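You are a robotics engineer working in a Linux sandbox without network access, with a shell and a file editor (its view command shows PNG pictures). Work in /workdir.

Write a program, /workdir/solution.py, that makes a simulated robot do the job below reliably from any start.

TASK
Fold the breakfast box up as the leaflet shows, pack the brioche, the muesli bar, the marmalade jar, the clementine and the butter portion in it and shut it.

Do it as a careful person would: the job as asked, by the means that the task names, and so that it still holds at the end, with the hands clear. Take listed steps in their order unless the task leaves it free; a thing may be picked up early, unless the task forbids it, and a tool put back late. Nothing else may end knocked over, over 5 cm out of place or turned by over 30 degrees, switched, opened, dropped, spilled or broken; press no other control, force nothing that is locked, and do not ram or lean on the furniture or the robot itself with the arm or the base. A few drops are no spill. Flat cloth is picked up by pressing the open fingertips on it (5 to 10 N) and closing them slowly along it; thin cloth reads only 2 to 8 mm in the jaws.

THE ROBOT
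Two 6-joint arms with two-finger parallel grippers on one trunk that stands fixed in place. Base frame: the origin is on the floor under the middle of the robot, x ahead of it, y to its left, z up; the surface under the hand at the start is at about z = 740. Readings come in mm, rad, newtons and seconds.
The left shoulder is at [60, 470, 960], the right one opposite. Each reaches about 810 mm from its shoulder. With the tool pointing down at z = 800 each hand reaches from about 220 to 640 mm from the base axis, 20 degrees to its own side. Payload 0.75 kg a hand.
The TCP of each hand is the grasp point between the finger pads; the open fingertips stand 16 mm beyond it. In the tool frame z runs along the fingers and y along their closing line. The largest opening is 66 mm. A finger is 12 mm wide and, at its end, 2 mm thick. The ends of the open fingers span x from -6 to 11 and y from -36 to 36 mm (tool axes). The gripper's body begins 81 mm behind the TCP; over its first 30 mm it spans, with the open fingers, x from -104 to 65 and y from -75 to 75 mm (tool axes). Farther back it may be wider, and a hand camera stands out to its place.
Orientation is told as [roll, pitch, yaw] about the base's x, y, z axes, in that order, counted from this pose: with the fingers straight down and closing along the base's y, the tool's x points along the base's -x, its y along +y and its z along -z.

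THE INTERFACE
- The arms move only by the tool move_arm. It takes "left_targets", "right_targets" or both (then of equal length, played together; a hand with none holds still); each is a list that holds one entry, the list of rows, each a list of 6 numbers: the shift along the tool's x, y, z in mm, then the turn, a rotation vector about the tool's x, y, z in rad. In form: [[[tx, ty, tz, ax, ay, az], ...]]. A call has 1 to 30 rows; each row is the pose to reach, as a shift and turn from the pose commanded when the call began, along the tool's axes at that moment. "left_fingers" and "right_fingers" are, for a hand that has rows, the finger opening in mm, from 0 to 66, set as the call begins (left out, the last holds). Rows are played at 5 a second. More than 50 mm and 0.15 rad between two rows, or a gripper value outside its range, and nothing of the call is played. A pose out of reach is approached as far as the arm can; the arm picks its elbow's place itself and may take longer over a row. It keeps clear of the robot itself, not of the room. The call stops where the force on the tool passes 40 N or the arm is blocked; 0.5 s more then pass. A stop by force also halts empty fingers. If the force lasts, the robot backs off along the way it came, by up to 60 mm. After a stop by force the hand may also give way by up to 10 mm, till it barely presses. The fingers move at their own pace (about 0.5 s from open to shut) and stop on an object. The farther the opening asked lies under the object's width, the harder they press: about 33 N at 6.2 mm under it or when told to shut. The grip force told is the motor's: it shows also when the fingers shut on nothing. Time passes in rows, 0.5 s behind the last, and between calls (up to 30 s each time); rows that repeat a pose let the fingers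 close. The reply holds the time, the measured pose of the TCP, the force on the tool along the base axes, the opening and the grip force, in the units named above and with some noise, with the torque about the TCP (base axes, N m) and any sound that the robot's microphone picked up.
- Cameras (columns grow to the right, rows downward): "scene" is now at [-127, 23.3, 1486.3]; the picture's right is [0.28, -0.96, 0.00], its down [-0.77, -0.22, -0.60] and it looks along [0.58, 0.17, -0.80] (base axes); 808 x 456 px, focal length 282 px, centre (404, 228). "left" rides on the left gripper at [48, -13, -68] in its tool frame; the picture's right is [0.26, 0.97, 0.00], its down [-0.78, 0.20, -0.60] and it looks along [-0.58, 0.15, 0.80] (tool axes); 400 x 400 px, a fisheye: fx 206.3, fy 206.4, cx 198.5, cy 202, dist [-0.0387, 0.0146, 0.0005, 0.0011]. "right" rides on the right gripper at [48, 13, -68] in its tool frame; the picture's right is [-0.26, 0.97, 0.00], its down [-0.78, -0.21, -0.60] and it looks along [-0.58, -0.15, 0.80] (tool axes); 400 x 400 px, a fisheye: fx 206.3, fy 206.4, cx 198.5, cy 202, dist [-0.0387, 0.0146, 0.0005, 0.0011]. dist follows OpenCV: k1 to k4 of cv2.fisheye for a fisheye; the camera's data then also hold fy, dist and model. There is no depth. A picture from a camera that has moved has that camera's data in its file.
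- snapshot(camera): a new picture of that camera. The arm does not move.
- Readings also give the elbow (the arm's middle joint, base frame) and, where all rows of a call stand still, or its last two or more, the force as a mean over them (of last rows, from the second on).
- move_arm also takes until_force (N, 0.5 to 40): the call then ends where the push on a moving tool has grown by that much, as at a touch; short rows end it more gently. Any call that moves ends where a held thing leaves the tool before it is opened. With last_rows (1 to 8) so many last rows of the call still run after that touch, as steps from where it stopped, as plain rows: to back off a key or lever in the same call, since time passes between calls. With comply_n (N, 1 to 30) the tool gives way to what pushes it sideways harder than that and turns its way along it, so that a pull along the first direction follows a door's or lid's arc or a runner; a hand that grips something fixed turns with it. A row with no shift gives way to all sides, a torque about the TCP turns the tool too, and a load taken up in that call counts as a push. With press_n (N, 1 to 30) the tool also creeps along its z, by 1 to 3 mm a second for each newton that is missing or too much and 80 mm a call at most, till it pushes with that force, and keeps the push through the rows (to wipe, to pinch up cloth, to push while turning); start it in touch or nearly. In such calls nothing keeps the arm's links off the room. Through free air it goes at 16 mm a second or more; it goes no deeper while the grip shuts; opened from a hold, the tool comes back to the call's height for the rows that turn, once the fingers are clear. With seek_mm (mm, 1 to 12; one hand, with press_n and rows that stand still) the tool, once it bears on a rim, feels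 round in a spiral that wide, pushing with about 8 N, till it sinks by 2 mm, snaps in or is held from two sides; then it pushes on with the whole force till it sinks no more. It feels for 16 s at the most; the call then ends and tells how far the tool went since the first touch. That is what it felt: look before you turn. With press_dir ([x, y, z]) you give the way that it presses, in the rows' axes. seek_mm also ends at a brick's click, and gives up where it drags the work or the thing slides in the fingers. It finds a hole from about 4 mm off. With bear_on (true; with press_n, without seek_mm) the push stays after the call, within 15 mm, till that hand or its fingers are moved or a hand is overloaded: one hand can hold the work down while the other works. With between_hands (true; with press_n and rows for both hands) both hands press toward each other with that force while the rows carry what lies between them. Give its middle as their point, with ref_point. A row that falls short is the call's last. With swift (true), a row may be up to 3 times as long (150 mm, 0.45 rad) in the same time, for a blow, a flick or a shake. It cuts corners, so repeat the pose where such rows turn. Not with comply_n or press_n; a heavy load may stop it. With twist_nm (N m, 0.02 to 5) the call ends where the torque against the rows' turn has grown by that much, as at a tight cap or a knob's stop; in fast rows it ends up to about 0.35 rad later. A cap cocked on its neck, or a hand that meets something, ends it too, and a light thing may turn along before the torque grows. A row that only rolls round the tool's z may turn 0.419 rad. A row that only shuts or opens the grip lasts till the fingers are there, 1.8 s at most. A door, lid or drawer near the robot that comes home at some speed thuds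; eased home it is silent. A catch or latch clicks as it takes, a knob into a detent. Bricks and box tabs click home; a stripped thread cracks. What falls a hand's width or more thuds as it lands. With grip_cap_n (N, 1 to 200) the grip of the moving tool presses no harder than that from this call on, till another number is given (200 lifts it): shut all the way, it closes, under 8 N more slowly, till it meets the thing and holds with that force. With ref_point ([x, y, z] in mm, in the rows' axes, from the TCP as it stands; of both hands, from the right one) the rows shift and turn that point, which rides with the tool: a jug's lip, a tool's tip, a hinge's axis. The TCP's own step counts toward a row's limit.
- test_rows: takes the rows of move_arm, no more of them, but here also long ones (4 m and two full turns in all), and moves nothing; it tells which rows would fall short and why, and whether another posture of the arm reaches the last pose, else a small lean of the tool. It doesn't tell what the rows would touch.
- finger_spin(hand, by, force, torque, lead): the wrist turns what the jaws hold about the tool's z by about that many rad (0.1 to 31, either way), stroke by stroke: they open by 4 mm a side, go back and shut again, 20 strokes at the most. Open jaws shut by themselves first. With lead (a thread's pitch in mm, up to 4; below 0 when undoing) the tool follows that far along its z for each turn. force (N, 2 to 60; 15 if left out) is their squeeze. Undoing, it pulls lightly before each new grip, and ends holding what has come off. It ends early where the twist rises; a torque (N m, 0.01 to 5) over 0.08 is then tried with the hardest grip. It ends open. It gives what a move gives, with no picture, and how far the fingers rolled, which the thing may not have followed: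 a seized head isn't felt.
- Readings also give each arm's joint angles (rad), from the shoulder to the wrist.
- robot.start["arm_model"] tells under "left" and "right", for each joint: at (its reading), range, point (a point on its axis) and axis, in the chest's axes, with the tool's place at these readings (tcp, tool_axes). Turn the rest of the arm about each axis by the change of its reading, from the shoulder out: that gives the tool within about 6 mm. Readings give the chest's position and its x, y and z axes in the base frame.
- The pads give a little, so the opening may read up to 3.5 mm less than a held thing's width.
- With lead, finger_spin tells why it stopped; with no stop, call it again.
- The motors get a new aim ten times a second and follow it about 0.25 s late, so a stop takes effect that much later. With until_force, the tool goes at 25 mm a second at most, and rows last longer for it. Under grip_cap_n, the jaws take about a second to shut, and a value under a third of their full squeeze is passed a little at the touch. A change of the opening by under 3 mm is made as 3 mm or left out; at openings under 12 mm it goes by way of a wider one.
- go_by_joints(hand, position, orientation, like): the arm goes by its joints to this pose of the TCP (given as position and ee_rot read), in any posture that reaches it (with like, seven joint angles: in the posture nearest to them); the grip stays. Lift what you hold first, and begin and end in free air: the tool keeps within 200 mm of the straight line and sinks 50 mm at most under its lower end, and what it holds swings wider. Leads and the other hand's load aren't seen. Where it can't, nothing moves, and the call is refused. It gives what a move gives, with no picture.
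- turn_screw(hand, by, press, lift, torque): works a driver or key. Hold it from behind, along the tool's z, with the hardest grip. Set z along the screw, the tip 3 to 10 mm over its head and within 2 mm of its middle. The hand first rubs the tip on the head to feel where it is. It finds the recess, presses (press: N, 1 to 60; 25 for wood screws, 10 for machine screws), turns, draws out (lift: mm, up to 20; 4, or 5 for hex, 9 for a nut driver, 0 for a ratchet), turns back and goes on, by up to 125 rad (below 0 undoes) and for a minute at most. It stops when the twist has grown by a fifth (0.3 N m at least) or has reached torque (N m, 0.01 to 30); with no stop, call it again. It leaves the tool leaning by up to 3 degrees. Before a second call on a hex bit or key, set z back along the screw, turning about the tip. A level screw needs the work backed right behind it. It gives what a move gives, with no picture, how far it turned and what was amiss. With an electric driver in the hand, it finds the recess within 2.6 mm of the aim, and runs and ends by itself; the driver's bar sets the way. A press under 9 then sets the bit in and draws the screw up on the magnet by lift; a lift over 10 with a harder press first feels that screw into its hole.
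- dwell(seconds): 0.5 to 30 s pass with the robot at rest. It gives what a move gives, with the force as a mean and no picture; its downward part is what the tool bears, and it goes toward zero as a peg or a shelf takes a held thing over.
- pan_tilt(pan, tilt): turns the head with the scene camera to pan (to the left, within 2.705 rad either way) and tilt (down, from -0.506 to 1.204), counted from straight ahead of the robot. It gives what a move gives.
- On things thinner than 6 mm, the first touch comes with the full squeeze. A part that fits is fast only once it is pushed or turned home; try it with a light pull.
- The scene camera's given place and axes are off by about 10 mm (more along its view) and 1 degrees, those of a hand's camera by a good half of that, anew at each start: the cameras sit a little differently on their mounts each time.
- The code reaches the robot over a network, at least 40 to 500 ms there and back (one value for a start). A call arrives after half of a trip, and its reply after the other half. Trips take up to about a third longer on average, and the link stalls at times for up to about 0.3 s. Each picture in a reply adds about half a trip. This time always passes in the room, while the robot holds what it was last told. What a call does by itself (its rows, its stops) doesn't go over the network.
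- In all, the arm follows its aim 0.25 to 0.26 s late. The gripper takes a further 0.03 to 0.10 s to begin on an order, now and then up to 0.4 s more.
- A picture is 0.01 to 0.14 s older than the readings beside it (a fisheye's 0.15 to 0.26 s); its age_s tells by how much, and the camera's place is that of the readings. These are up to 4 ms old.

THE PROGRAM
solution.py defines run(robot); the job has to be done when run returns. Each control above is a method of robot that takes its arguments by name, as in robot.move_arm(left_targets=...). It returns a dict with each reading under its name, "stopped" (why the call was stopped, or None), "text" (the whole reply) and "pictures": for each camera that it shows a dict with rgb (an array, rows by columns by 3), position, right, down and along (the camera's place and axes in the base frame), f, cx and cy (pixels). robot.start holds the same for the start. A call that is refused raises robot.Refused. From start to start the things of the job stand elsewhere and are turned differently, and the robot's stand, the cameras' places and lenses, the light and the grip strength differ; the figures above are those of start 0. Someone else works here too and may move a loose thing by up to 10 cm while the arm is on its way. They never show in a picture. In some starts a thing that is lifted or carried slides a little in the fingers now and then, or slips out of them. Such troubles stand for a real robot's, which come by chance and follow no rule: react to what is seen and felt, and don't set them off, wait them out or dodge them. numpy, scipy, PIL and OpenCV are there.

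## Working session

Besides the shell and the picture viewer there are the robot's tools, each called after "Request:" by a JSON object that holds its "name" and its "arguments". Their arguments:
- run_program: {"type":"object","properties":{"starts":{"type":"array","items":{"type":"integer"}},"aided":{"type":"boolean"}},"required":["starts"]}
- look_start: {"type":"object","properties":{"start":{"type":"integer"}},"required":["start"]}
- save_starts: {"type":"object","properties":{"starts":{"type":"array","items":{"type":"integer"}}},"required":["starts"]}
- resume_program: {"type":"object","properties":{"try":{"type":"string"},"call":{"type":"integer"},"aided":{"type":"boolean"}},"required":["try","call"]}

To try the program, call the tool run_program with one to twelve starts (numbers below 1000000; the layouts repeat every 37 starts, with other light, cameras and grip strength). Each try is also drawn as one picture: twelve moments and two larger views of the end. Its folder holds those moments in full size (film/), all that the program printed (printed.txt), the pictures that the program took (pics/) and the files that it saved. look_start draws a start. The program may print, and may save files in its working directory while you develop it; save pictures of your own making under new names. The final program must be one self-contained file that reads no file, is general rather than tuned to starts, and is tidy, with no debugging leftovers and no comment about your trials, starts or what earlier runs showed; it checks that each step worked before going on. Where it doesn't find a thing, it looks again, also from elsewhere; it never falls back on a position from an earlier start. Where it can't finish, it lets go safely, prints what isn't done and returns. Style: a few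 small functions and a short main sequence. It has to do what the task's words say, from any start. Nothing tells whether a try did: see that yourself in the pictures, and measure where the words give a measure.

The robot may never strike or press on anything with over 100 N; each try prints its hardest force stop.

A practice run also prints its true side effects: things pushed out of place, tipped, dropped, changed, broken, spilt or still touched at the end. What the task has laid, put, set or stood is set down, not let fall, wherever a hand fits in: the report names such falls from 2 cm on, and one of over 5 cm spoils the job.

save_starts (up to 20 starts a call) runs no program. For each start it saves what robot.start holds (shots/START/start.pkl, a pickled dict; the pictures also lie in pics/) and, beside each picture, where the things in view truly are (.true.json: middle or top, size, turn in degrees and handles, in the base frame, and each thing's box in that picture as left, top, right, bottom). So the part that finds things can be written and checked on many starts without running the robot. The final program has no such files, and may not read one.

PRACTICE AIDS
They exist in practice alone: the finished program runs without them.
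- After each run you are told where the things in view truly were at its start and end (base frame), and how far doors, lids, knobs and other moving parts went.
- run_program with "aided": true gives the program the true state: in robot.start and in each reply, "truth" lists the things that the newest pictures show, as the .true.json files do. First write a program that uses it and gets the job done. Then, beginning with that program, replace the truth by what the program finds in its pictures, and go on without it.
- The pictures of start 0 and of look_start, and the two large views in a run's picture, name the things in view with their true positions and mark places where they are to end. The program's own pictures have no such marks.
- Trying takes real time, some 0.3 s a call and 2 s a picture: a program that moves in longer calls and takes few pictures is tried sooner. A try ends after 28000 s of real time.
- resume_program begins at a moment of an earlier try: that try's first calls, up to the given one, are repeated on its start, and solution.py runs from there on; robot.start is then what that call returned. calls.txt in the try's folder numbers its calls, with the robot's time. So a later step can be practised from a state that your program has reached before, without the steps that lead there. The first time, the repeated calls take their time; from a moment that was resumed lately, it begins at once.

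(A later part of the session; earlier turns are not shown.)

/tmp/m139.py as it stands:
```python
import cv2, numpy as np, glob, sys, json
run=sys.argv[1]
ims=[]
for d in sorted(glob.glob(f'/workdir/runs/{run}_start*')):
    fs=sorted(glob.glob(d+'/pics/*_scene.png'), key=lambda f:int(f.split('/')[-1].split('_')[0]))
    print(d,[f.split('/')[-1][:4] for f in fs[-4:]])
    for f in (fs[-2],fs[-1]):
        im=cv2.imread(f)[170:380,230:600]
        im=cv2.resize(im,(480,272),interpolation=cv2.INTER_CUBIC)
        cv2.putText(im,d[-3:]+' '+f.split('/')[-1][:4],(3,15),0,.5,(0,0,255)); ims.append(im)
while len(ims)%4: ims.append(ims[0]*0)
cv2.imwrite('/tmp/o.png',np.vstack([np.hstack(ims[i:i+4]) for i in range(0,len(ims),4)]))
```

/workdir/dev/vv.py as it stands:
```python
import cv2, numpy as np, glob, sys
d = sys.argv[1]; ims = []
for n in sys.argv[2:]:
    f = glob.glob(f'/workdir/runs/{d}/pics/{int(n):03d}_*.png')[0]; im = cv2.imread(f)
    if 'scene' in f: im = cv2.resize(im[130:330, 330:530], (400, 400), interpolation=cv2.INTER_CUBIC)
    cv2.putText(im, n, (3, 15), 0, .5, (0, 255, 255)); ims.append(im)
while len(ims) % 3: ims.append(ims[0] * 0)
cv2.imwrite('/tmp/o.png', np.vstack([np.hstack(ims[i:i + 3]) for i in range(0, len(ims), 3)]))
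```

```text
truly, parts that move: breakfast box right side turns from 90 (shut) to 0 (open) degrees: 0 at the start, -0.5 to 145.5 on the way, 89.6 at the end; breakfast box right back ear turns from 90 (shut) to 0 (open) degrees: 0 at the start, -22.9 to 149.4 on the way, 89.5 at the end; breakfast box back wall turns from 90 (shut) to 0 (open) degrees: -0 at the start, -1.2 to 89 on the way, 87.9 at the end; breakfast box right front ear turns from 90 (shut) to 0 (open) degrees: -0 at the start, -21.2 to 149.7 on the way, 89.6 at the end; breakfast box front wall turns from 90 (shut) to 0 (open) degrees: -0 at the start, -2.7 to 91.2 on the way, 89.6 at the end; breakfast box right lid wing turns from 90 (shut) to 0 (open) degrees: 0 at the start, 0 to 152.1 on the way, 90.2 at the end; breakfast box wall top turns from 90 (shut) to 0 (open) degrees: -0 at the start, -1 to 93.2 on the way, 79.4 at the end; breakfast box lid turns from 90 (shut) to 0 (open) degrees: -0 at the start, -9.1 to 94 on the way, 93.8 at the end
The box is folded, packed and shut.

start 248: the program ran to its end; ended at 1745 s after 715 calls; force stops 1, the hardest at 40 N; side effects: none; picture: runs/143_start248/film.png
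truly, at the start (base frame, mm): breakfast box middle [423.0, -117.0, 741.0], turned 168.0 degrees; brioche middle [413.0, 219.0, 757.0], turned -7.0 degrees; breakfast box inside top [422.0, -119.0, 743.0], turned 168.0 degrees; muesli bar middle [411.0, 337.0, 749.0], turned 127.0 degrees; marmalade jar middle [664.0, 177.0, 760.0], turned 74.0 degrees; clementine middle [554.0, 393.0, 759.0], turned 70.0 degrees; butter portion middle [271.0, 197.0, 748.0], turned 11.0 degrees; breakfast box right side middle [295.0, -90.0, 741.0], turned to 0.0 degrees (shut 90.0, open 0.0); breakfast box right front ear middle [320.0, 30.0, 741.0], turned to -0.0 degrees (shut 90.0, open 0.0); breakfast box right back ear middle [270.0, -210.0, 741.0], turned to 0.0 degrees (shut 90.0, open 0.0); breakfast box front wall middle [449.0, 6.0, 741.0], turned to -0.0 degrees (shut 90.0, open 0.0); breakfast box inner wall middle [462.0, 69.0, 741.0], turned to -0.0 degrees (shut 90.0, open 0.0); breakfast box wall top middle [455.0, 38.0, 741.0], turned to -0.0 degrees (shut 90.0, open 0.0); breakfast box back wall middle [397.0, -240.0, 741.0], turned to -0.0 degrees (shut 90.0, open 0.0); breakfast box left side middle [551.0, -144.0, 741.0], turned to 0.0 degrees (shut 90.0, open 0.0); breakfast box right lid wing middle [254.0, -337.0, 741.0], turned to 0.0 degrees (shut 90.0, open 0.0)
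truly, at the end (base frame, mm): breakfast box inside top [414.0, -102.0, 743.0], turned 174.0 degrees; breakfast box back wall middle [403.0, -197.0, 771.0], turned to 88.4 degrees (shut 90.0, open 0.0); breakfast box left back ear middle [476.0, -201.0, 771.0], turned to 89.5 degrees (shut 90.0, open 0.0); breakfast box right back ear middle [332.0, -185.0, 771.0], turned to 89.5 degrees (shut 90.0, open 0.0); breakfast box lid middle [413.0, -106.0, 796.0], turned to 93.6 degrees (shut 90.0, open 0.0); name card middle [376.0, 701.0, 766.0], turned -85.0 degrees; name card middle [328.0, 696.0, 766.0], turned -85.0 degrees; breakfast box left lid wing middle [511.0, -114.0, 773.0], turned to 88.3 degrees (shut 90.0, open 0.0); card holder middle [352.0, 699.0, 748.0], turned -85.0 degrees; breakfast box left side middle [515.0, -111.0, 771.0], turned to 89.6 degrees (shut 90.0, open 0.0)
truly, parts that move: breakfast box right side turns from 90 (shut) to 0 (open) degrees: 0 at the start, 0 to 146 on the way, 89.6 at the end; breakfast box right front ear turns from 90 (shut) to 0 (open) degrees: -0 at the start, -22.8 to 149.6 on the way, 89.6 at the end; breakfast box right back ear turns from 90 (shut) to 0 (open) degrees: 0 at the start, -24.4 to 149.6 on the way, 89.5 at the end; breakfast box front wall turns from 90 (shut) to 0 (open) degrees: -0 at the start, -3.1 to 91.2 on the way, 89.6 at the end; breakfast box inner wall turns from 90 (shut) to 0 (open) degrees: -0 at the start, -1.2 to 119.7 on the way, 101.4 at the end; breakfast box wall top turns from 90 (shut) to 0 (open) degrees: -0 at the start, -1.4 to 92.8 on the way, 77.7 at the end; breakfast box back wall turns from 90 (shut) to 0 (open) degrees: -0 at the start, -0.9 to 90.4 on the way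, 88.4 at the end; breakfast box left side turns from 90 (shut) to 0 (open) degrees: 0 at the start, -0.1 to 145 on the way, 89.6 at the end
The box is folded, packed and shut.

start 249: the program ran to its end; ended at 1692 s after 707 calls; force stops 0; side effects: bb butter was dropped, not set down; butter portion was let fall 7 cm into its place; picture: runs/143_start249/film.png
truly, at the start (base frame, mm): breakfast box middle [444.0, -135.0, 741.0], turned 151.0 degrees; brioche middle [430.0, 244.0, 757.0], turned 165.0 degrees; breakfast box inside top [444.0, -136.0, 743.0], turned 151.0 degrees; muesli bar middle [661.0, 137.0, 749.0], turned 161.0 degrees; marmalade jar middle [343.0, 110.0, 760.0], turned 3.0 degrees; clementine middle [560.0, 228.0, 759.0], turned 159.0 degrees; butter portion middle [452.0, 152.0, 748.0], turned -124.0 degrees; breakfast box right side middle [330.0, -71.0, 741.0], turned to 0.0 degrees (shut 90.0, open 0.0); breakfast box right back ear middle [271.0, -178.0, 741.0], turned to 0.0 degrees (shut 90.0, open 0.0); breakfast box back wall middle [383.0, -245.0, 741.0], turned to -0.0 degrees (shut 90.0, open 0.0); breakfast box right front ear middle [390.0, 36.0, 741.0], turned to -0.0 degrees (shut 90.0, open 0.0); breakfast box front wall middle [506.0, -25.0, 741.0], turned to -0.0 degrees (shut 90.0, open 0.0); breakfast box wall top middle [522.0, 3.0, 741.0], turned to -0.0 degrees (shut 90.0, open 0.0); breakfast box right lid wing middle [218.0, -294.0, 741.0], turned to 0.0 degrees (shut 90.0, open 0.0); breakfast box left side middle [559.0, -199.0, 741.0], turned to 0.0 degrees (shut 90.0, open 0.0); breakfast box inner wall middle [537.0, 31.0, 741.0], turned to -0.0 degrees (shut 90.0, open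 0.0)
truly, at the end (base frame, mm): brioche middle [432.0, -222.0, 760.0], turned 8.0 degrees; breakfast box inside top [440.0, -166.0, 743.0], turned -173.0 degrees; breakfast box back wall middle [451.0, -262.0, 771.0], turned to 87.8 degrees (shut 90.0, open 0.0); breakfast box left back ear middle [523.0, -249.0, 771.0], turned to 89.5 degrees (shut 90.0, open 0.0); breakfast box lid middle [441.0, -172.0, 800.0], turned to 91.6 degrees (shut 90.0, open 0.0); name card middle [416.0, 626.0, 766.0], turned -88.0 degrees; name card middle [368.0, 624.0, 766.0], turned -88.0 degrees; breakfast box right lid wing middle [343.0, -180.0, 777.0], turned to 89.1 degrees (shut 90.0, open 0.0); card holder middle [392.0, 625.0, 748.0], turned -88.0 degrees; breakfast box right side middle [339.0, -177.0, 771.0], turned to 89.7 degrees (shut 90.0, open 0.0); breakfast box left lid wing middle [537.0, -156.0, 777.0], turned to 89.2 degrees (shut 90.0, open 0.0); hopper lid middle [531.0, 648.0, 756.0], turned -88.0 degrees; breakfast box left side middle [541.0, -152.0, 771.0], turned to 89.7 degrees (shut 90.0, open 0.0); breakfast box wall top middle [428.0, -72.0, 800.0], turned to 83.2 degrees (shut 90.0, open 0.0)
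truly, parts that move: breakfast box right side turns from 90 (shut) to 0 (open) degrees: 0 at the start, 0 to 145.8 on the way, 89.7 at the end; breakfast box right back ear turns from 90 (shut) to 0 (open) degrees: 0 at the start, -22.2 to 149.5 on the way, 89.5 at the end; breakfast box back wall turns from 90 (shut) to 0 (open) degrees: -0 at the start, -1.2 to 88.7 on the way, 87.8 at the end; breakfast box right front ear turns from 90 (shut) to 0 (open) degrees: -0 at the start, -23.5 to 149.8 on the way, 89.6 at the end; breakfast box front wall turns from 90 (shut) to 0 (open) degrees: -0 at the start, -3.3 to 91 on the way, 89.6 at the end; breakfast box wall top turns from 90 (shut) to 0 (open) degrees: -0 at the start, -1.6 to 94 on the way, 83.2 at the end; breakfast box right lid wing turns from 90 (shut) to 0 (open) degrees: 0 at the start, 0 to 150.5 on the way, 89.1 at the end; breakfast box left side turns from 90 (shut) to 0 (open) degrees: 0 at the start, 0 to 144.8 on the way, 89.7 at the end
The box is folded, packed and shut.

start 253: the program ran to its end; ended at 1767 s after 756 calls; force stops 0; side effects: none; picture: runs/143_start253/film.png
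truly, at the start (base frame, mm): breakfast box middle [419.0, -119.0, 741.0], turned -162.0 degrees; brioche middle [455.0, 224.0, 757.0], turned -90.0 degrees; breakfast box inside top [419.0, -120.0, 743.0], turned -162.0 degrees; muesli bar middle [647.0, 191.0, 749.0], turned -177.0 degrees; marmalade jar middle [519.0, 369.0, 760.0], turned 130.0 degrees; clementine middle [317.0, 364.0, 759.0], turned 117.0 degrees; butter portion middle [259.0, 217.0, 748.0], turned 110.0 degrees; breakfast box right front ear middle [257.0, -42.0, 741.0], turned to -0.0 degrees (shut 90.0, open 0.0); breakfast box front wall middle [380.0, 1.0, 741.0], turned to -0.0 degrees (shut 90.0, open 0.0); breakfast box wall top middle [370.0, 32.0, 741.0], turned to -0.0 degrees (shut 90.0, open 0.0); breakfast box inner wall middle [361.0, 62.0, 741.0], turned to -0.0 degrees (shut 90.0, open 0.0); breakfast box right side middle [294.0, -159.0, 741.0], turned to 0.0 degrees (shut 90.0, open 0.0); name card middle [385.0, 703.0, 766.0], turned -87.0 degrees; name card middle [337.0, 701.0, 766.0], turned -87.0 degrees; card holder middle [361.0, 702.0, 748.0], turned -87.0 degrees; breakfast box left front ear middle [505.0, 38.0, 741.0], turned to -0.0 degrees (shut 90.0, open 0.0)
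truly, at the end (base frame, mm): breakfast box middle [397.0, -89.0, 741.0], turned -174.0 degrees; brioche middle [386.0, -148.0, 760.0], turned 5.0 degrees; breakfast box inside top [397.0, -91.0, 743.0], turned -174.0 degrees; muesli bar middle [386.0, -86.0, 752.0], turned 8.0 degrees; marmalade jar middle [433.0, -33.0, 763.0], turned 46.0 degrees; clementine middle [350.0, -42.0, 762.0], turned 123.0 degrees; butter portion middle [459.0, -121.0, 751.0], turned -84.0 degrees; breakfast box back wall middle [408.0, -186.0, 771.0], turned to 87.8 degrees (shut 90.0, open 0.0); breakfast box right back ear middle [336.0, -190.0, 771.0], turned to 89.5 degrees (shut 90.0, open 0.0); breakfast box left back ear middle [479.0, -174.0, 771.0], turned to 89.5 degrees (shut 90.0, open 0.0); breakfast box lid middle [398.0, -96.0, 799.0], turned to 92.3 degrees (shut 90.0, open 0.0); name card middle [385.0, 703.0, 766.0], turned -87.0 degrees; name card middle [337.0, 701.0, 766.0], turned -87.0 degrees; card holder middle [361.0, 702.0, 748.0], turned -87.0 degrees
truly, parts that move: breakfast box right front ear turns from 90 (shut) to 0 (open) degrees: -0 at the start, -19 to 150 on the way, 89.6 at the end; breakfast box front wall turns from 90 (shut) to 0 (open) degrees: -0 at the start, -2.3 to 91.2 on the way, 89.7 at the end; breakfast box wall top turns from 90 (shut) to 0 (open) degrees: -0 at the start, -0.8 to 91.6 on the way, 77.7 at the end; breakfast box inner wall turns from 90 (shut) to 0 (open) degrees: -0 at the start, -0.6 to 117.2 on the way, 101.5 at the end; breakfast box right side turns from 90 (shut) to 0 (open) degrees: 0 at the start, -0.3 to 144.6 on the way, 89.5 at the end; breakfast box left front ear turns from 90 (shut) to 0 (open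) degrees: -0 at the start, -21.3 to 149.5 on the way, 89.6 at the end; breakfast box right lid wing turns from 90 (shut) to 0 (open) degrees: 0 at the start, 0 to 151.3 on the way, 89.4 at the end; breakfast box lid turns from 90 (shut) to 0 (open) degrees: 0 at the start, -10.6 to 92.7 on the way, 92.3 at the end
The box is folded, packed and shut.

start 257: the program ran to its end; ended at 1591 s after 677 calls; force stops 0; side effects: none; picture: runs/143_start257/film.png
truly, at the start (base frame, mm): breakfast box middle [432.0, -177.0, 741.0], turned -164.0 degrees; brioche middle [327.0, 107.0, 757.0], turned 86.0 degrees; breakfast box inside top [433.0, -178.0, 743.0], turned -164.0 degrees; muesli bar middle [444.0, 116.0, 749.0], turned 12.0 degrees; marmalade jar middle [604.0, 47.0, 760.0], turned 10.0 degrees; clementine middle [466.0, 262.0, 759.0], turned 22.0 degrees; butter portion middle [243.0, 132.0, 748.0], turned -105.0 degrees; breakfast box inner wall middle [381.0, 6.0, 741.0], turned to -0.0 degrees (shut 90.0, open 0.0); breakfast box wall top middle [390.0, -24.0, 741.0], turned to -0.0 degrees (shut 90.0, open 0.0); breakfast box front wall middle [399.0, -56.0, 741.0], turned to -0.0 degrees (shut 90.0, open 0.0); breakfast box right front ear middle [274.0, -94.0, 741.0], turned to -0.0 degrees (shut 90.0, open 0.0); breakfast box right side middle [306.0, -212.0, 741.0], turned to 0.0 degrees (shut 90.0, open 0.0); breakfast box left front ear middle [525.0, -24.0, 741.0], turned to -0.0 degrees (shut 90.0, open 0.0); breakfast box right back ear middle [340.0, -330.0, 741.0], turned to 0.0 degrees (shut 90.0, open 0.0); breakfast box back wall middle [466.0, -298.0, 741.0], turned to -0.0 degrees (shut 90.0, open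 0.0); breakfast box left side middle [558.0, -142.0, 741.0], turned to 0.0 degrees (shut 90.0, open 0.0)
truly, at the end (base frame, mm): brioche middle [412.0, -243.0, 760.0], turned 0.0 degrees; breakfast box inside top [426.0, -183.0, 743.0], turned -180.0 degrees; breakfast box back wall middle [426.0, -279.0, 771.0], turned to 88.0 degrees (shut 90.0, open 0.0); breakfast box right back ear middle [354.0, -275.0, 771.0], turned to 89.6 degrees (shut 90.0, open 0.0); breakfast box left back ear middle [499.0, -275.0, 771.0], turned to 89.6 degrees (shut 90.0, open 0.0); breakfast box lid middle [426.0, -188.0, 796.0], turned to 94.1 degrees (shut 90.0, open 0.0); name card middle [347.0, 610.0, 766.0], turned -85.0 degrees; name card middle [300.0, 606.0, 766.0], turned -85.0 degrees; breakfast box right lid wing middle [329.0, -186.0, 773.0], turned to 88.3 degrees (shut 90.0, open 0.0); breakfast box left lid wing middle [524.0, -185.0, 773.0], turned to 88.3 degrees (shut 90.0, open 0.0); card holder middle [324.0, 608.0, 748.0], turned -85.0 degrees; breakfast box right side middle [325.0, -181.0, 771.0], turned to 89.6 degrees (shut 90.0, open 0.0); hopper lid middle [462.0, 637.0, 756.0], turned -85.0 degrees; breakfast box left side middle [528.0, -181.0, 771.0], turned to 89.6 degrees (shut 90.0, open 0.0); breakfast box wall top middle [426.0, -88.0, 800.0], turned to 81.7 degrees (shut 90.0, open 0.0); leaflet middle [740.0, -254.0, 873.0], turned -80.0 degrees
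truly, parts that move: breakfast box inner wall turns from 90 (shut) to 0 (open) degrees: -0 at the start, -0.1 to 116.9 on the way, 97.5 at the end; breakfast box wall top turns from 90 (shut) to 0 (open) degrees: -0 at the start, -0.3 to 93.4 on the way, 81.7 at the end; breakfast box front wall turns from 90 (shut) to 0 (open) degrees: -0 at the start, -1.7 to 91 on the way, 89.6 at the end; breakfast box right front ear turns from 90 (shut) to 0 (open) degrees: -0 at the start, -20.2 to 149.9 on the way, 89.6 at the end; breakfast box right side turns from 90 (shut) to 0 (open) degrees: 0 at the start, 0 to 145.1 on the way, 89.6 at the end; breakfast box left front ear turns from 90 (shut) to 0 (open) degrees: -0 at the start, -21.7 to 148.8 on the way, 89.6 at the end; breakfast box right back ear turns from 90 (shut) to 0 (open) degrees: 0 at the start, -21.9 to 149.3 on the way, 89.6 at the end; breakfast box back wall turns from 90 (shut) to 0 (open) degrees: -0 at the start, -0.9 to 88 on the way, 88 at the end
The box is folded, packed and shut.

start 222: the program ran to its end; ended at 1767 s after 709 calls; force stops 0; side effects: none; picture: runs/143_start222/film.png
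truly, at the start (base frame, mm): breakfast box middle [353.0, -138.0, 741.0], turned 149.0 degrees; brioche middle [341.0, 111.0, 757.0], turned -94.0 degrees; breakfast box inside top [353.0, -139.0, 743.0], turned 149.0 degrees; muesli bar middle [425.0, 137.0, 749.0], turned -75.0 degrees; marmalade jar middle [556.0, 177.0, 760.0], turned 20.0 degrees; clementine middle [549.0, 100.0, 759.0], turned 31.0 degrees; butter portion middle [258.0, 223.0, 748.0], turned -97.0 degrees; breakfast box right side middle [241.0, -72.0, 741.0], turned to 0.0 degrees (shut 90.0, open 0.0); breakfast box front wall middle [417.0, -30.0, 741.0], turned to -0.0 degrees (shut 90.0, open 0.0); breakfast box back wall middle [290.0, -246.0, 741.0], turned to -0.0 degrees (shut 90.0, open 0.0); breakfast box wall top middle [434.0, -2.0, 741.0], turned to -0.0 degrees (shut 90.0, open 0.0); breakfast box right front ear middle [303.0, 34.0, 741.0], turned to -0.0 degrees (shut 90.0, open 0.0); breakfast box left side middle [466.0, -204.0, 741.0], turned to 0.0 degrees (shut 90.0, open 0.0); breakfast box right back ear middle [179.0, -177.0, 741.0], turned to 0.0 degrees (shut 90.0, open 0.0); breakfast box inner wall middle [450.0, 26.0, 741.0], turned to -0.0 degrees (shut 90.0, open 0.0); breakfast box left front ear middle [528.0, -99.0, 741.0], turned to -0.0 degrees (shut 90.0, open 0.0)
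truly, at the end (base frame, mm): breakfast box inside top [424.0, -181.0, 743.0], turned 180.0 degrees; breakfast box back wall middle [424.0, -277.0, 771.0], turned to 87.8 degrees (shut 90.0, open 0.0); breakfast box left back ear middle [496.0, -273.0, 771.0], turned to 89.5 degrees (shut 90.0, open 0.0); breakfast box right back ear middle [352.0, -273.0, 771.0], turned to 89.5 degrees (shut 90.0, open 0.0); name card middle [387.0, 575.0, 766.0], turned -91.0 degrees; breakfast box lid middle [424.0, -187.0, 799.0], turned to 92.5 degrees (shut 90.0, open 0.0); name card middle [339.0, 576.0, 766.0], turned -91.0 degrees; card holder middle [363.0, 576.0, 748.0], turned -91.0 degrees; hopper lid middle [503.0, 590.0, 756.0], turned -91.0 degrees; breakfast box left lid wing middle [522.0, -183.0, 776.0], turned to 88.2 degrees (shut 90.0, open 0.0); breakfast box right lid wing middle [327.0, -183.0, 776.0], turned to 89.7 degrees (shut 90.0, open 0.0); breakfast box left side middle [526.0, -180.0, 771.0], turned to 89.6 degrees (shut 90.0, open 0.0); breakfast box right side middle [322.0, -180.0, 771.0], turned to 89.6 degrees (shut 90.0, open 0.0); leaflet middle [696.0, -224.0, 873.0], turned -90.0 degrees; breakfast box wall top middle [424.0, -86.0, 800.0], turned to 80.9 degrees (shut 90.0, open 0.0); cereal hopper middle [520.0, 723.0, 789.0], turned -91.0 degrees
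truly, parts that move: breakfast box right side turns from 90 (shut) to 0 (open) degrees: 0 at the start, 0 to 147 on the way, 89.6 at the end; breakfast box front wall turns from 90 (shut) to 0 (open) degrees: -0 at the start, -2.1 to 91.2 on the way, 89.6 at the end; breakfast box back wall turns from 90 (shut) to 0 (open) degrees: -0 at the start, -1 to 88.2 on the way, 87.8 at the end; breakfast box wall top turns from 90 (shut) to 0 (open) degrees: -0 at the start, -0.6 to 93.7 on the way, 80.9 at the end; breakfast box right front ear turns from 90 (shut) to 0 (open) degrees: -0 at the start, -26.4 to 149.5 on the way, 89.6 at the end; breakfast box left side turns from 90 (shut) to 0 (open) degrees: 0 at the start, -0.1 to 145.5 on the way, 89.6 at the end; breakfast box right back ear turns from 90 (shut) to 0 (open) degrees: 0 at the start, -25.7 to 149.5 on the way, 89.5 at the end; breakfast box inner wall turns from 90 (shut) to 0 (open) degrees: -0 at the start, -0.4 to 119.4 on the way, 98.3 at the end
The box is folded, packed and shut.

start 224: the program ran to its end; ended at 1635 s after 653 calls; force stops 0; side effects: none; picture: runs/143_start224/film.png
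truly, at the start (base frame, mm): breakfast box middle [338.0, -170.0, 741.0], turned -179.0 degrees; brioche middle [429.0, 167.0, 757.0], turned 120.0 degrees; breakfast box inside top [338.0, -171.0, 743.0], turned -179.0 degrees; muesli bar middle [643.0, 125.0, 749.0], turned 101.0 degrees; marmalade jar middle [527.0, 84.0, 760.0], turned -26.0 degrees; clementine middle [575.0, -78.0, 759.0], turned 104.0 degrees; butter portion middle [275.0, 125.0, 748.0], turned -152.0 degrees; breakfast box right front ear middle [205.0, -50.0, 741.0], turned to -0.0 degrees (shut 90.0, open 0.0); breakfast box right side middle [208.0, -173.0, 741.0], turned to 0.0 degrees (shut 90.0, open 0.0); breakfast box front wall middle [335.0, -44.0, 741.0], turned to -0.0 degrees (shut 90.0, open 0.0); breakfast box inner wall middle [334.0, 20.0, 741.0], turned to -0.0 degrees (shut 90.0, open 0.0); breakfast box wall top middle [335.0, -11.0, 741.0], turned to -0.0 degrees (shut 90.0, open 0.0); breakfast box right back ear middle [211.0, -295.0, 741.0], turned to 0.0 degrees (shut 90.0, open 0.0); breakfast box back wall middle [341.0, -295.0, 741.0], turned to -0.0 degrees (shut 90.0, open 0.0); breakfast box left front ear middle [466.0, -44.0, 741.0], turned to -0.0 degrees (shut 90.0, open 0.0); breakfast box left side middle [469.0, -166.0, 741.0], turned to 0.0 degrees (shut 90.0, open 0.0)
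truly, at the end (base frame, mm): brioche middle [370.0, -224.0, 760.0], turned -179.0 degrees; breakfast box inside top [390.0, -165.0, 743.0], turned -180.0 degrees; breakfast box back wall middle [390.0, -261.0, 771.0], turned to 87.7 degrees (shut 90.0, open 0.0); breakfast box left back ear middle [462.0, -257.0, 771.0], turned to 89.5 degrees (shut 90.0, open 0.0); name card middle [462.0, 575.0, 766.0], turned -94.0 degrees; name card middle [414.0, 578.0, 766.0], turned -94.0 degrees; breakfast box right back ear middle [318.0, -257.0, 771.0], turned to 89.5 degrees (shut 90.0, open 0.0); breakfast box lid middle [390.0, -171.0, 801.0], turned to 91.3 degrees (shut 90.0, open 0.0); card holder middle [438.0, 577.0, 748.0], turned -94.0 degrees; breakfast box left lid wing middle [487.0, -166.0, 778.0], turned to 88.3 degrees (shut 90.0, open 0.0); breakfast box left side middle [491.0, -163.0, 771.0], turned to 89.6 degrees (shut 90.0, open 0.0); hopper lid middle [578.0, 583.0, 756.0], turned -94.0 degrees; breakfast box right lid wing middle [292.0, -167.0, 778.0], turned to 89.4 degrees (shut 90.0, open 0.0); breakfast box right side middle [288.0, -164.0, 771.0], turned to 89.7 degrees (shut 90.0, open 0.0); breakfast box wall top middle [389.0, -70.0, 800.0], turned to 85.8 degrees (shut 90.0, open 0.0)
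truly, parts that move: breakfast box right front ear turns from 90 (shut) to 0 (open) degrees: -0 at the start, -22 to 148.9 on the way, 89.6 at the end; breakfast box right side turns from 90 (shut) to 0 (open) degrees: 0 at the start, -0.1 to 145.7 on the way, 89.7 at the end; breakfast box front wall turns from 90 (shut) to 0 (open) degrees: -0 at the start, -2.2 to 90.5 on the way, 89.5 at the end; breakfast box inner wall turns from 90 (shut) to 0 (open) degrees: -0 at the start, -0.4 to 111.5 on the way, 93.5 at the end; breakfast box wall top turns from 90 (shut) to 0 (open) degrees: -0 at the start, -0.5 to 94 on the way, 85.8 at the end; breakfast box right back ear turns from 90 (shut) to 0 (open) degrees: 0 at the start, -23.8 to 150.6 on the way, 89.5 at the end; breakfast box back wall turns from 90 (shut) to 0 (open) degrees: -0 at the start, -1.8 to 89.8 on the way, 87.7 at the end; breakfast box left front ear turns from 90 (shut) to 0 (open) degrees: -0 at the start, -23.4 to 144.9 on the way, 89.6 at the end
The box is folded, packed and shut.
```

```bash
cd /workdir; cmp solution.py /tmp/sol_141.py && cmp solution.py runs/143_start249/solution.py && echo same; python /tmp/m139.py '14[23]' >/dev/null; cp /tmp/o.png /tmp/ends.png; ls runs/143_start249/pics | grep png | sed 's/.png//' | sort -n | awk -F_ '$1>470 {printf "%s%s ", $1, substr($2,1,1)}'; echo; ls runs/143_start258/pics | grep png | sed 's/.png//' | sort -n | awk -F_ '{printf "%s%s ", $1, substr($2,1,1)}'; echo; sed -n '/^class Body/,/^def reaching/p' solution.py
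```

```text
same
474r 475s 480l 481s 487r 488s 498s 502l 503s 509r 510s 520s 524l 525s 532r 533s 542s 546r 547s 553r 554s 556s 557s 560r 568r 569s 573s 574s 577l 586s 587s 590r 599s 600s 603l 607r 614r 615s 619s 620s 623l 626l 636s 637s 640r 649r 650s 654s 655s 658l 669s 670s 673r 682r 683s 687s 688s 692l 702s 703s 707r 715r 716s 720s 721s 725l 726s 739s 
000l 000r 000s 005s 008l 012l 015l 019l 023l 028r 032r 035r 039r 043r 045s 046s 051r 052s 064r 065s 066s 071r 072s 079r 080s 085r 086s 095r 096s 105r 106s 117r 118s 121r 122s 131r 132s 135r 136s 146r 147s 148s 153r 154s 160r 161s 165r 166s 175r 176s 179r 180s 190r 191s 192s 196r 197s 204r 205s 214r 215s 225r 226s 229r 230s 238r 239s 242r 243s 251r 252s 255r 256s 266r 267s 268s 273r 284s 288r 297s 301r 310s 315r 324s 328r 336s 340r 352s 355r 356s 362r 363s 366r 367s 373r 374s 381r 382s 392r 393s 404r 405s 416r 417s 427s 432l 442s 446l 456s 459r 460s 466r 467s 471r 472s 495r 496s 512r 513s 525r 526s 536r 537s 538s 542r 543s 549r 550s 554r 555s 563r 564s 565s 570l 580s 584r 585s 591r 592s 597l 598s 604r 605s 615s 619l 620s 627r 628s 638s 642l 643s 650r 651s 660s 664l 673s 677r 678s 684r 685s 687s 688s 691l 695l 705s 706s 709l 714r 722r 723s 727s 728s 731l 735l 745s 746s 749l 754r 762r 763s 767s 768s 771l 781s 782s 785l 789r 796r 797s 801s 802s 805l 814s 815s 818r 826r 827s 831s 832s 835r 845s 846s 849r 857r 858s 862s 863s 869l 870s 883s 
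class Body:
    """The robot: both arms and the cameras."""

    def __init__(self, robot):
        self.robot, self.reply, self.clicked = robot, robot.start, False
        self.arms = self.left, self.right = Arm("left", robot.start), Arm("right", robot.start)

    def take(self, reply):
        self.reply, self.clicked = reply, self.clicked or "click" in reply["text"]
        self.left.read(reply)
        self.right.read(reply)

    def play(self, steps, fingers={}, free=False, holding=False, **options):
        """Plays lists of steps, one for each moving arm. Tells whether they ran to their end."""
        count = max(len(s) for s in steps.values())
        steps = {arm: s + s[-1:] * (count - len(s)) for arm, s in steps.items()}
        while any(steps.values()):
            call = dict(options)
            for arm in steps:
                call[arm.name + "_targets"] = [arm.rows(steps[arm][:30])]
                if fingers.get(arm) is not None:
                    call[arm.name + "_fingers"] = float(fingers[arm])
            self.take(self.robot.move_arm(**call))
            if not self.reply["stopped"] and "out of reach" not in self.reply["text"]:
                steps = {arm: s[30:] for arm, s in steps.items()}
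                continue
            for arm in steps:
                arm.resync()
            slip = re.search(r"row (\d+).*left the tool", self.reply["text"])
            if holding or not slip:
                return False
            steps = {arm: arm.rejoining(s[int(slip[1]) - 1:]) for arm, s in steps.items()}
        if free:
            for arm in steps:
                arm.observe()
        return True

    def move(self, arm, path, step=30, fingers=None, **options):
        return self.play({arm: arm.steps(path, step)}, {arm: fingers}, **options)

    def together(self, paths, step=30, fingers={}, **options):
        """Moves both arms in step through paths of equal length."""
        steps = {arm: [] for arm in paths}
        for legs in zip(*(arm.legs(path, step) for arm, path in paths.items())):
            for arm, leg in zip(paths, legs):
                steps[arm] += arm.leg_steps(max(other[0] for other in legs), *leg[1:])
        return self.play(steps, fingers, **options)

    def swing(self, arm, postures, fingers=None):
        """Takes an arm through these joint angles in free air."""
        done = self.play({arm: arm.swing(postures)}, {arm: fingers}, True, grip_cap_n=200)
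        if not done and separation(arm.tip, arm.tip_at(postures[-1]))[0] > 40:
            raise Trouble(f"the {arm.name} arm is held up")

    def travel(self, arm, T, fingers):
        """Takes a hand to a pose by way of a drawn-up posture that clears everything on the table."""
        q = arm.joints_for(T)
        self.swing(arm, [drawn_up(arm.goal), drawn_up(q), q], fingers)

    def retire(self, arm):
        """Draws an arm up and turns it out of the way."""
        self.swing(arm, [drawn_up(arm.goal), drawn_up(np.r_[0.15, arm.goal[1:]])])

    def withdraw(self, arm, path, step=15, fingers=None):
        """Takes a hand away from its work, going on after a stop."""
        if not any(self.move(arm, way, step, fingers, grip_cap_n=200) for way in (path, path[-1:])):
            raise Trouble(f"the {arm.name} hand doesn't get clear")

    def grip(self, arm, opening, force=200, rows=3):
        return self.play({arm: [(arm.goal, arm.strain)] * rows}, {arm: opening}, grip_cap_n=force)

    def wait(self, seconds):
        self.take(self.robot.dwell(seconds=seconds))

    def picture(self, camera):
        return self.robot.snapshot(camera=camera)["pictures"][camera]


def reaching(arm, p, tilt):
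```

View /tmp/ends.png

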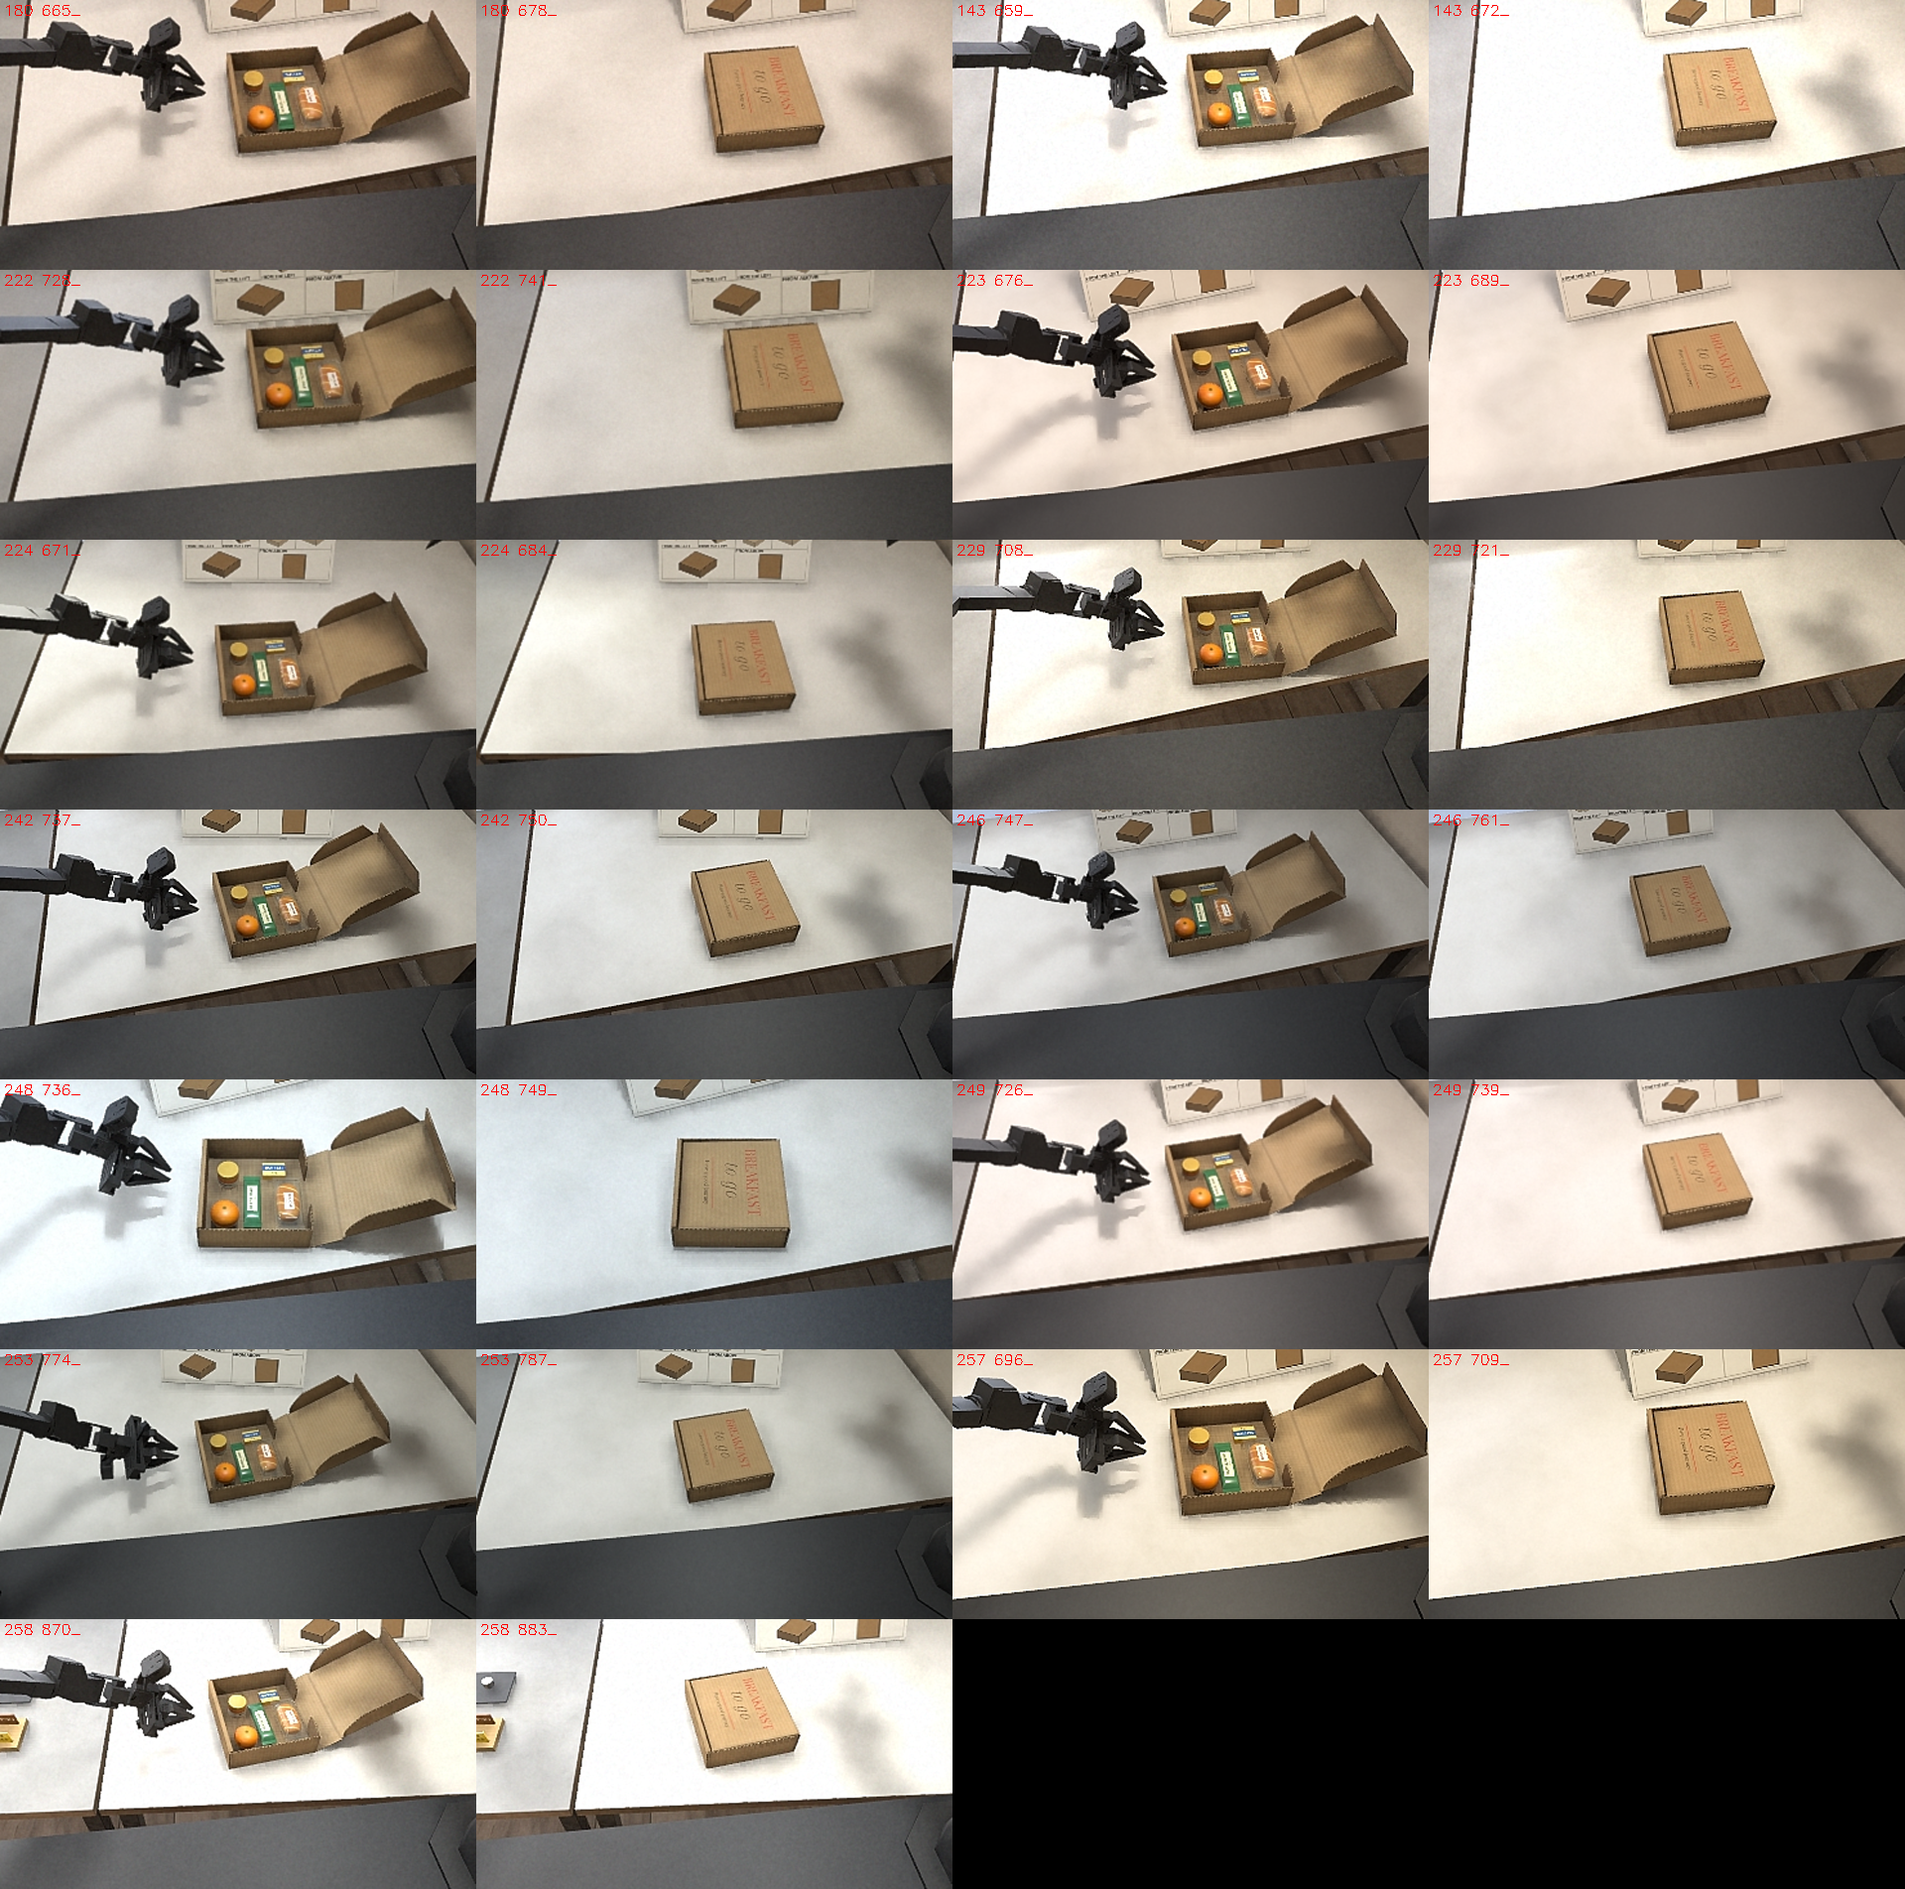

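```bash
cd /workdir; python dev/vv.py 143_start249 577 586 590 599 603 607 614 615 619; awk '$1>=565 && $1<=600' runs/143_start249/calls.txt | tr '\n' ';'
```

```text
565 1319.0 s move_arm;566 1322.1 s move_arm;567 1322.2 s snapshot;568 1322.4 s snapshot;569 1330.8 s move_arm;570 1331.9 s dwell;571 1332.0 s snapshot;572 1335.0 s move_arm;573 1342.0 s move_arm;574 1343.1 s dwell;575 1343.2 s snapshot;576 1344.2 s move_arm;577 1347.2 s move_arm;578 1348.3 s move_arm;579 1352.1 s move_arm;580 1357.1 s move_arm;581 1358.2 s dwell;582 1358.3 s snapshot;583 1358.5 s snapshot;584 1362.1 s move_arm;585 1365.5 s move_arm;586 1369.0 s move_arm;587 1369.1 s snapshot;588 1369.4 s snapshot;589 1377.9 s move_arm;590 1379.0 s dwell;591 1379.1 s snapshot;592 1385.4 s move_arm;593 1386.5 s dwell;594 1386.6 s snapshot;595 1388.1 s move_arm;596 1391.2 s move_arm;597 1392.0 s move_arm;598 1395.8 s move_arm;599 1402.4 s move_arm;600 1404.8 s move_arm;
```

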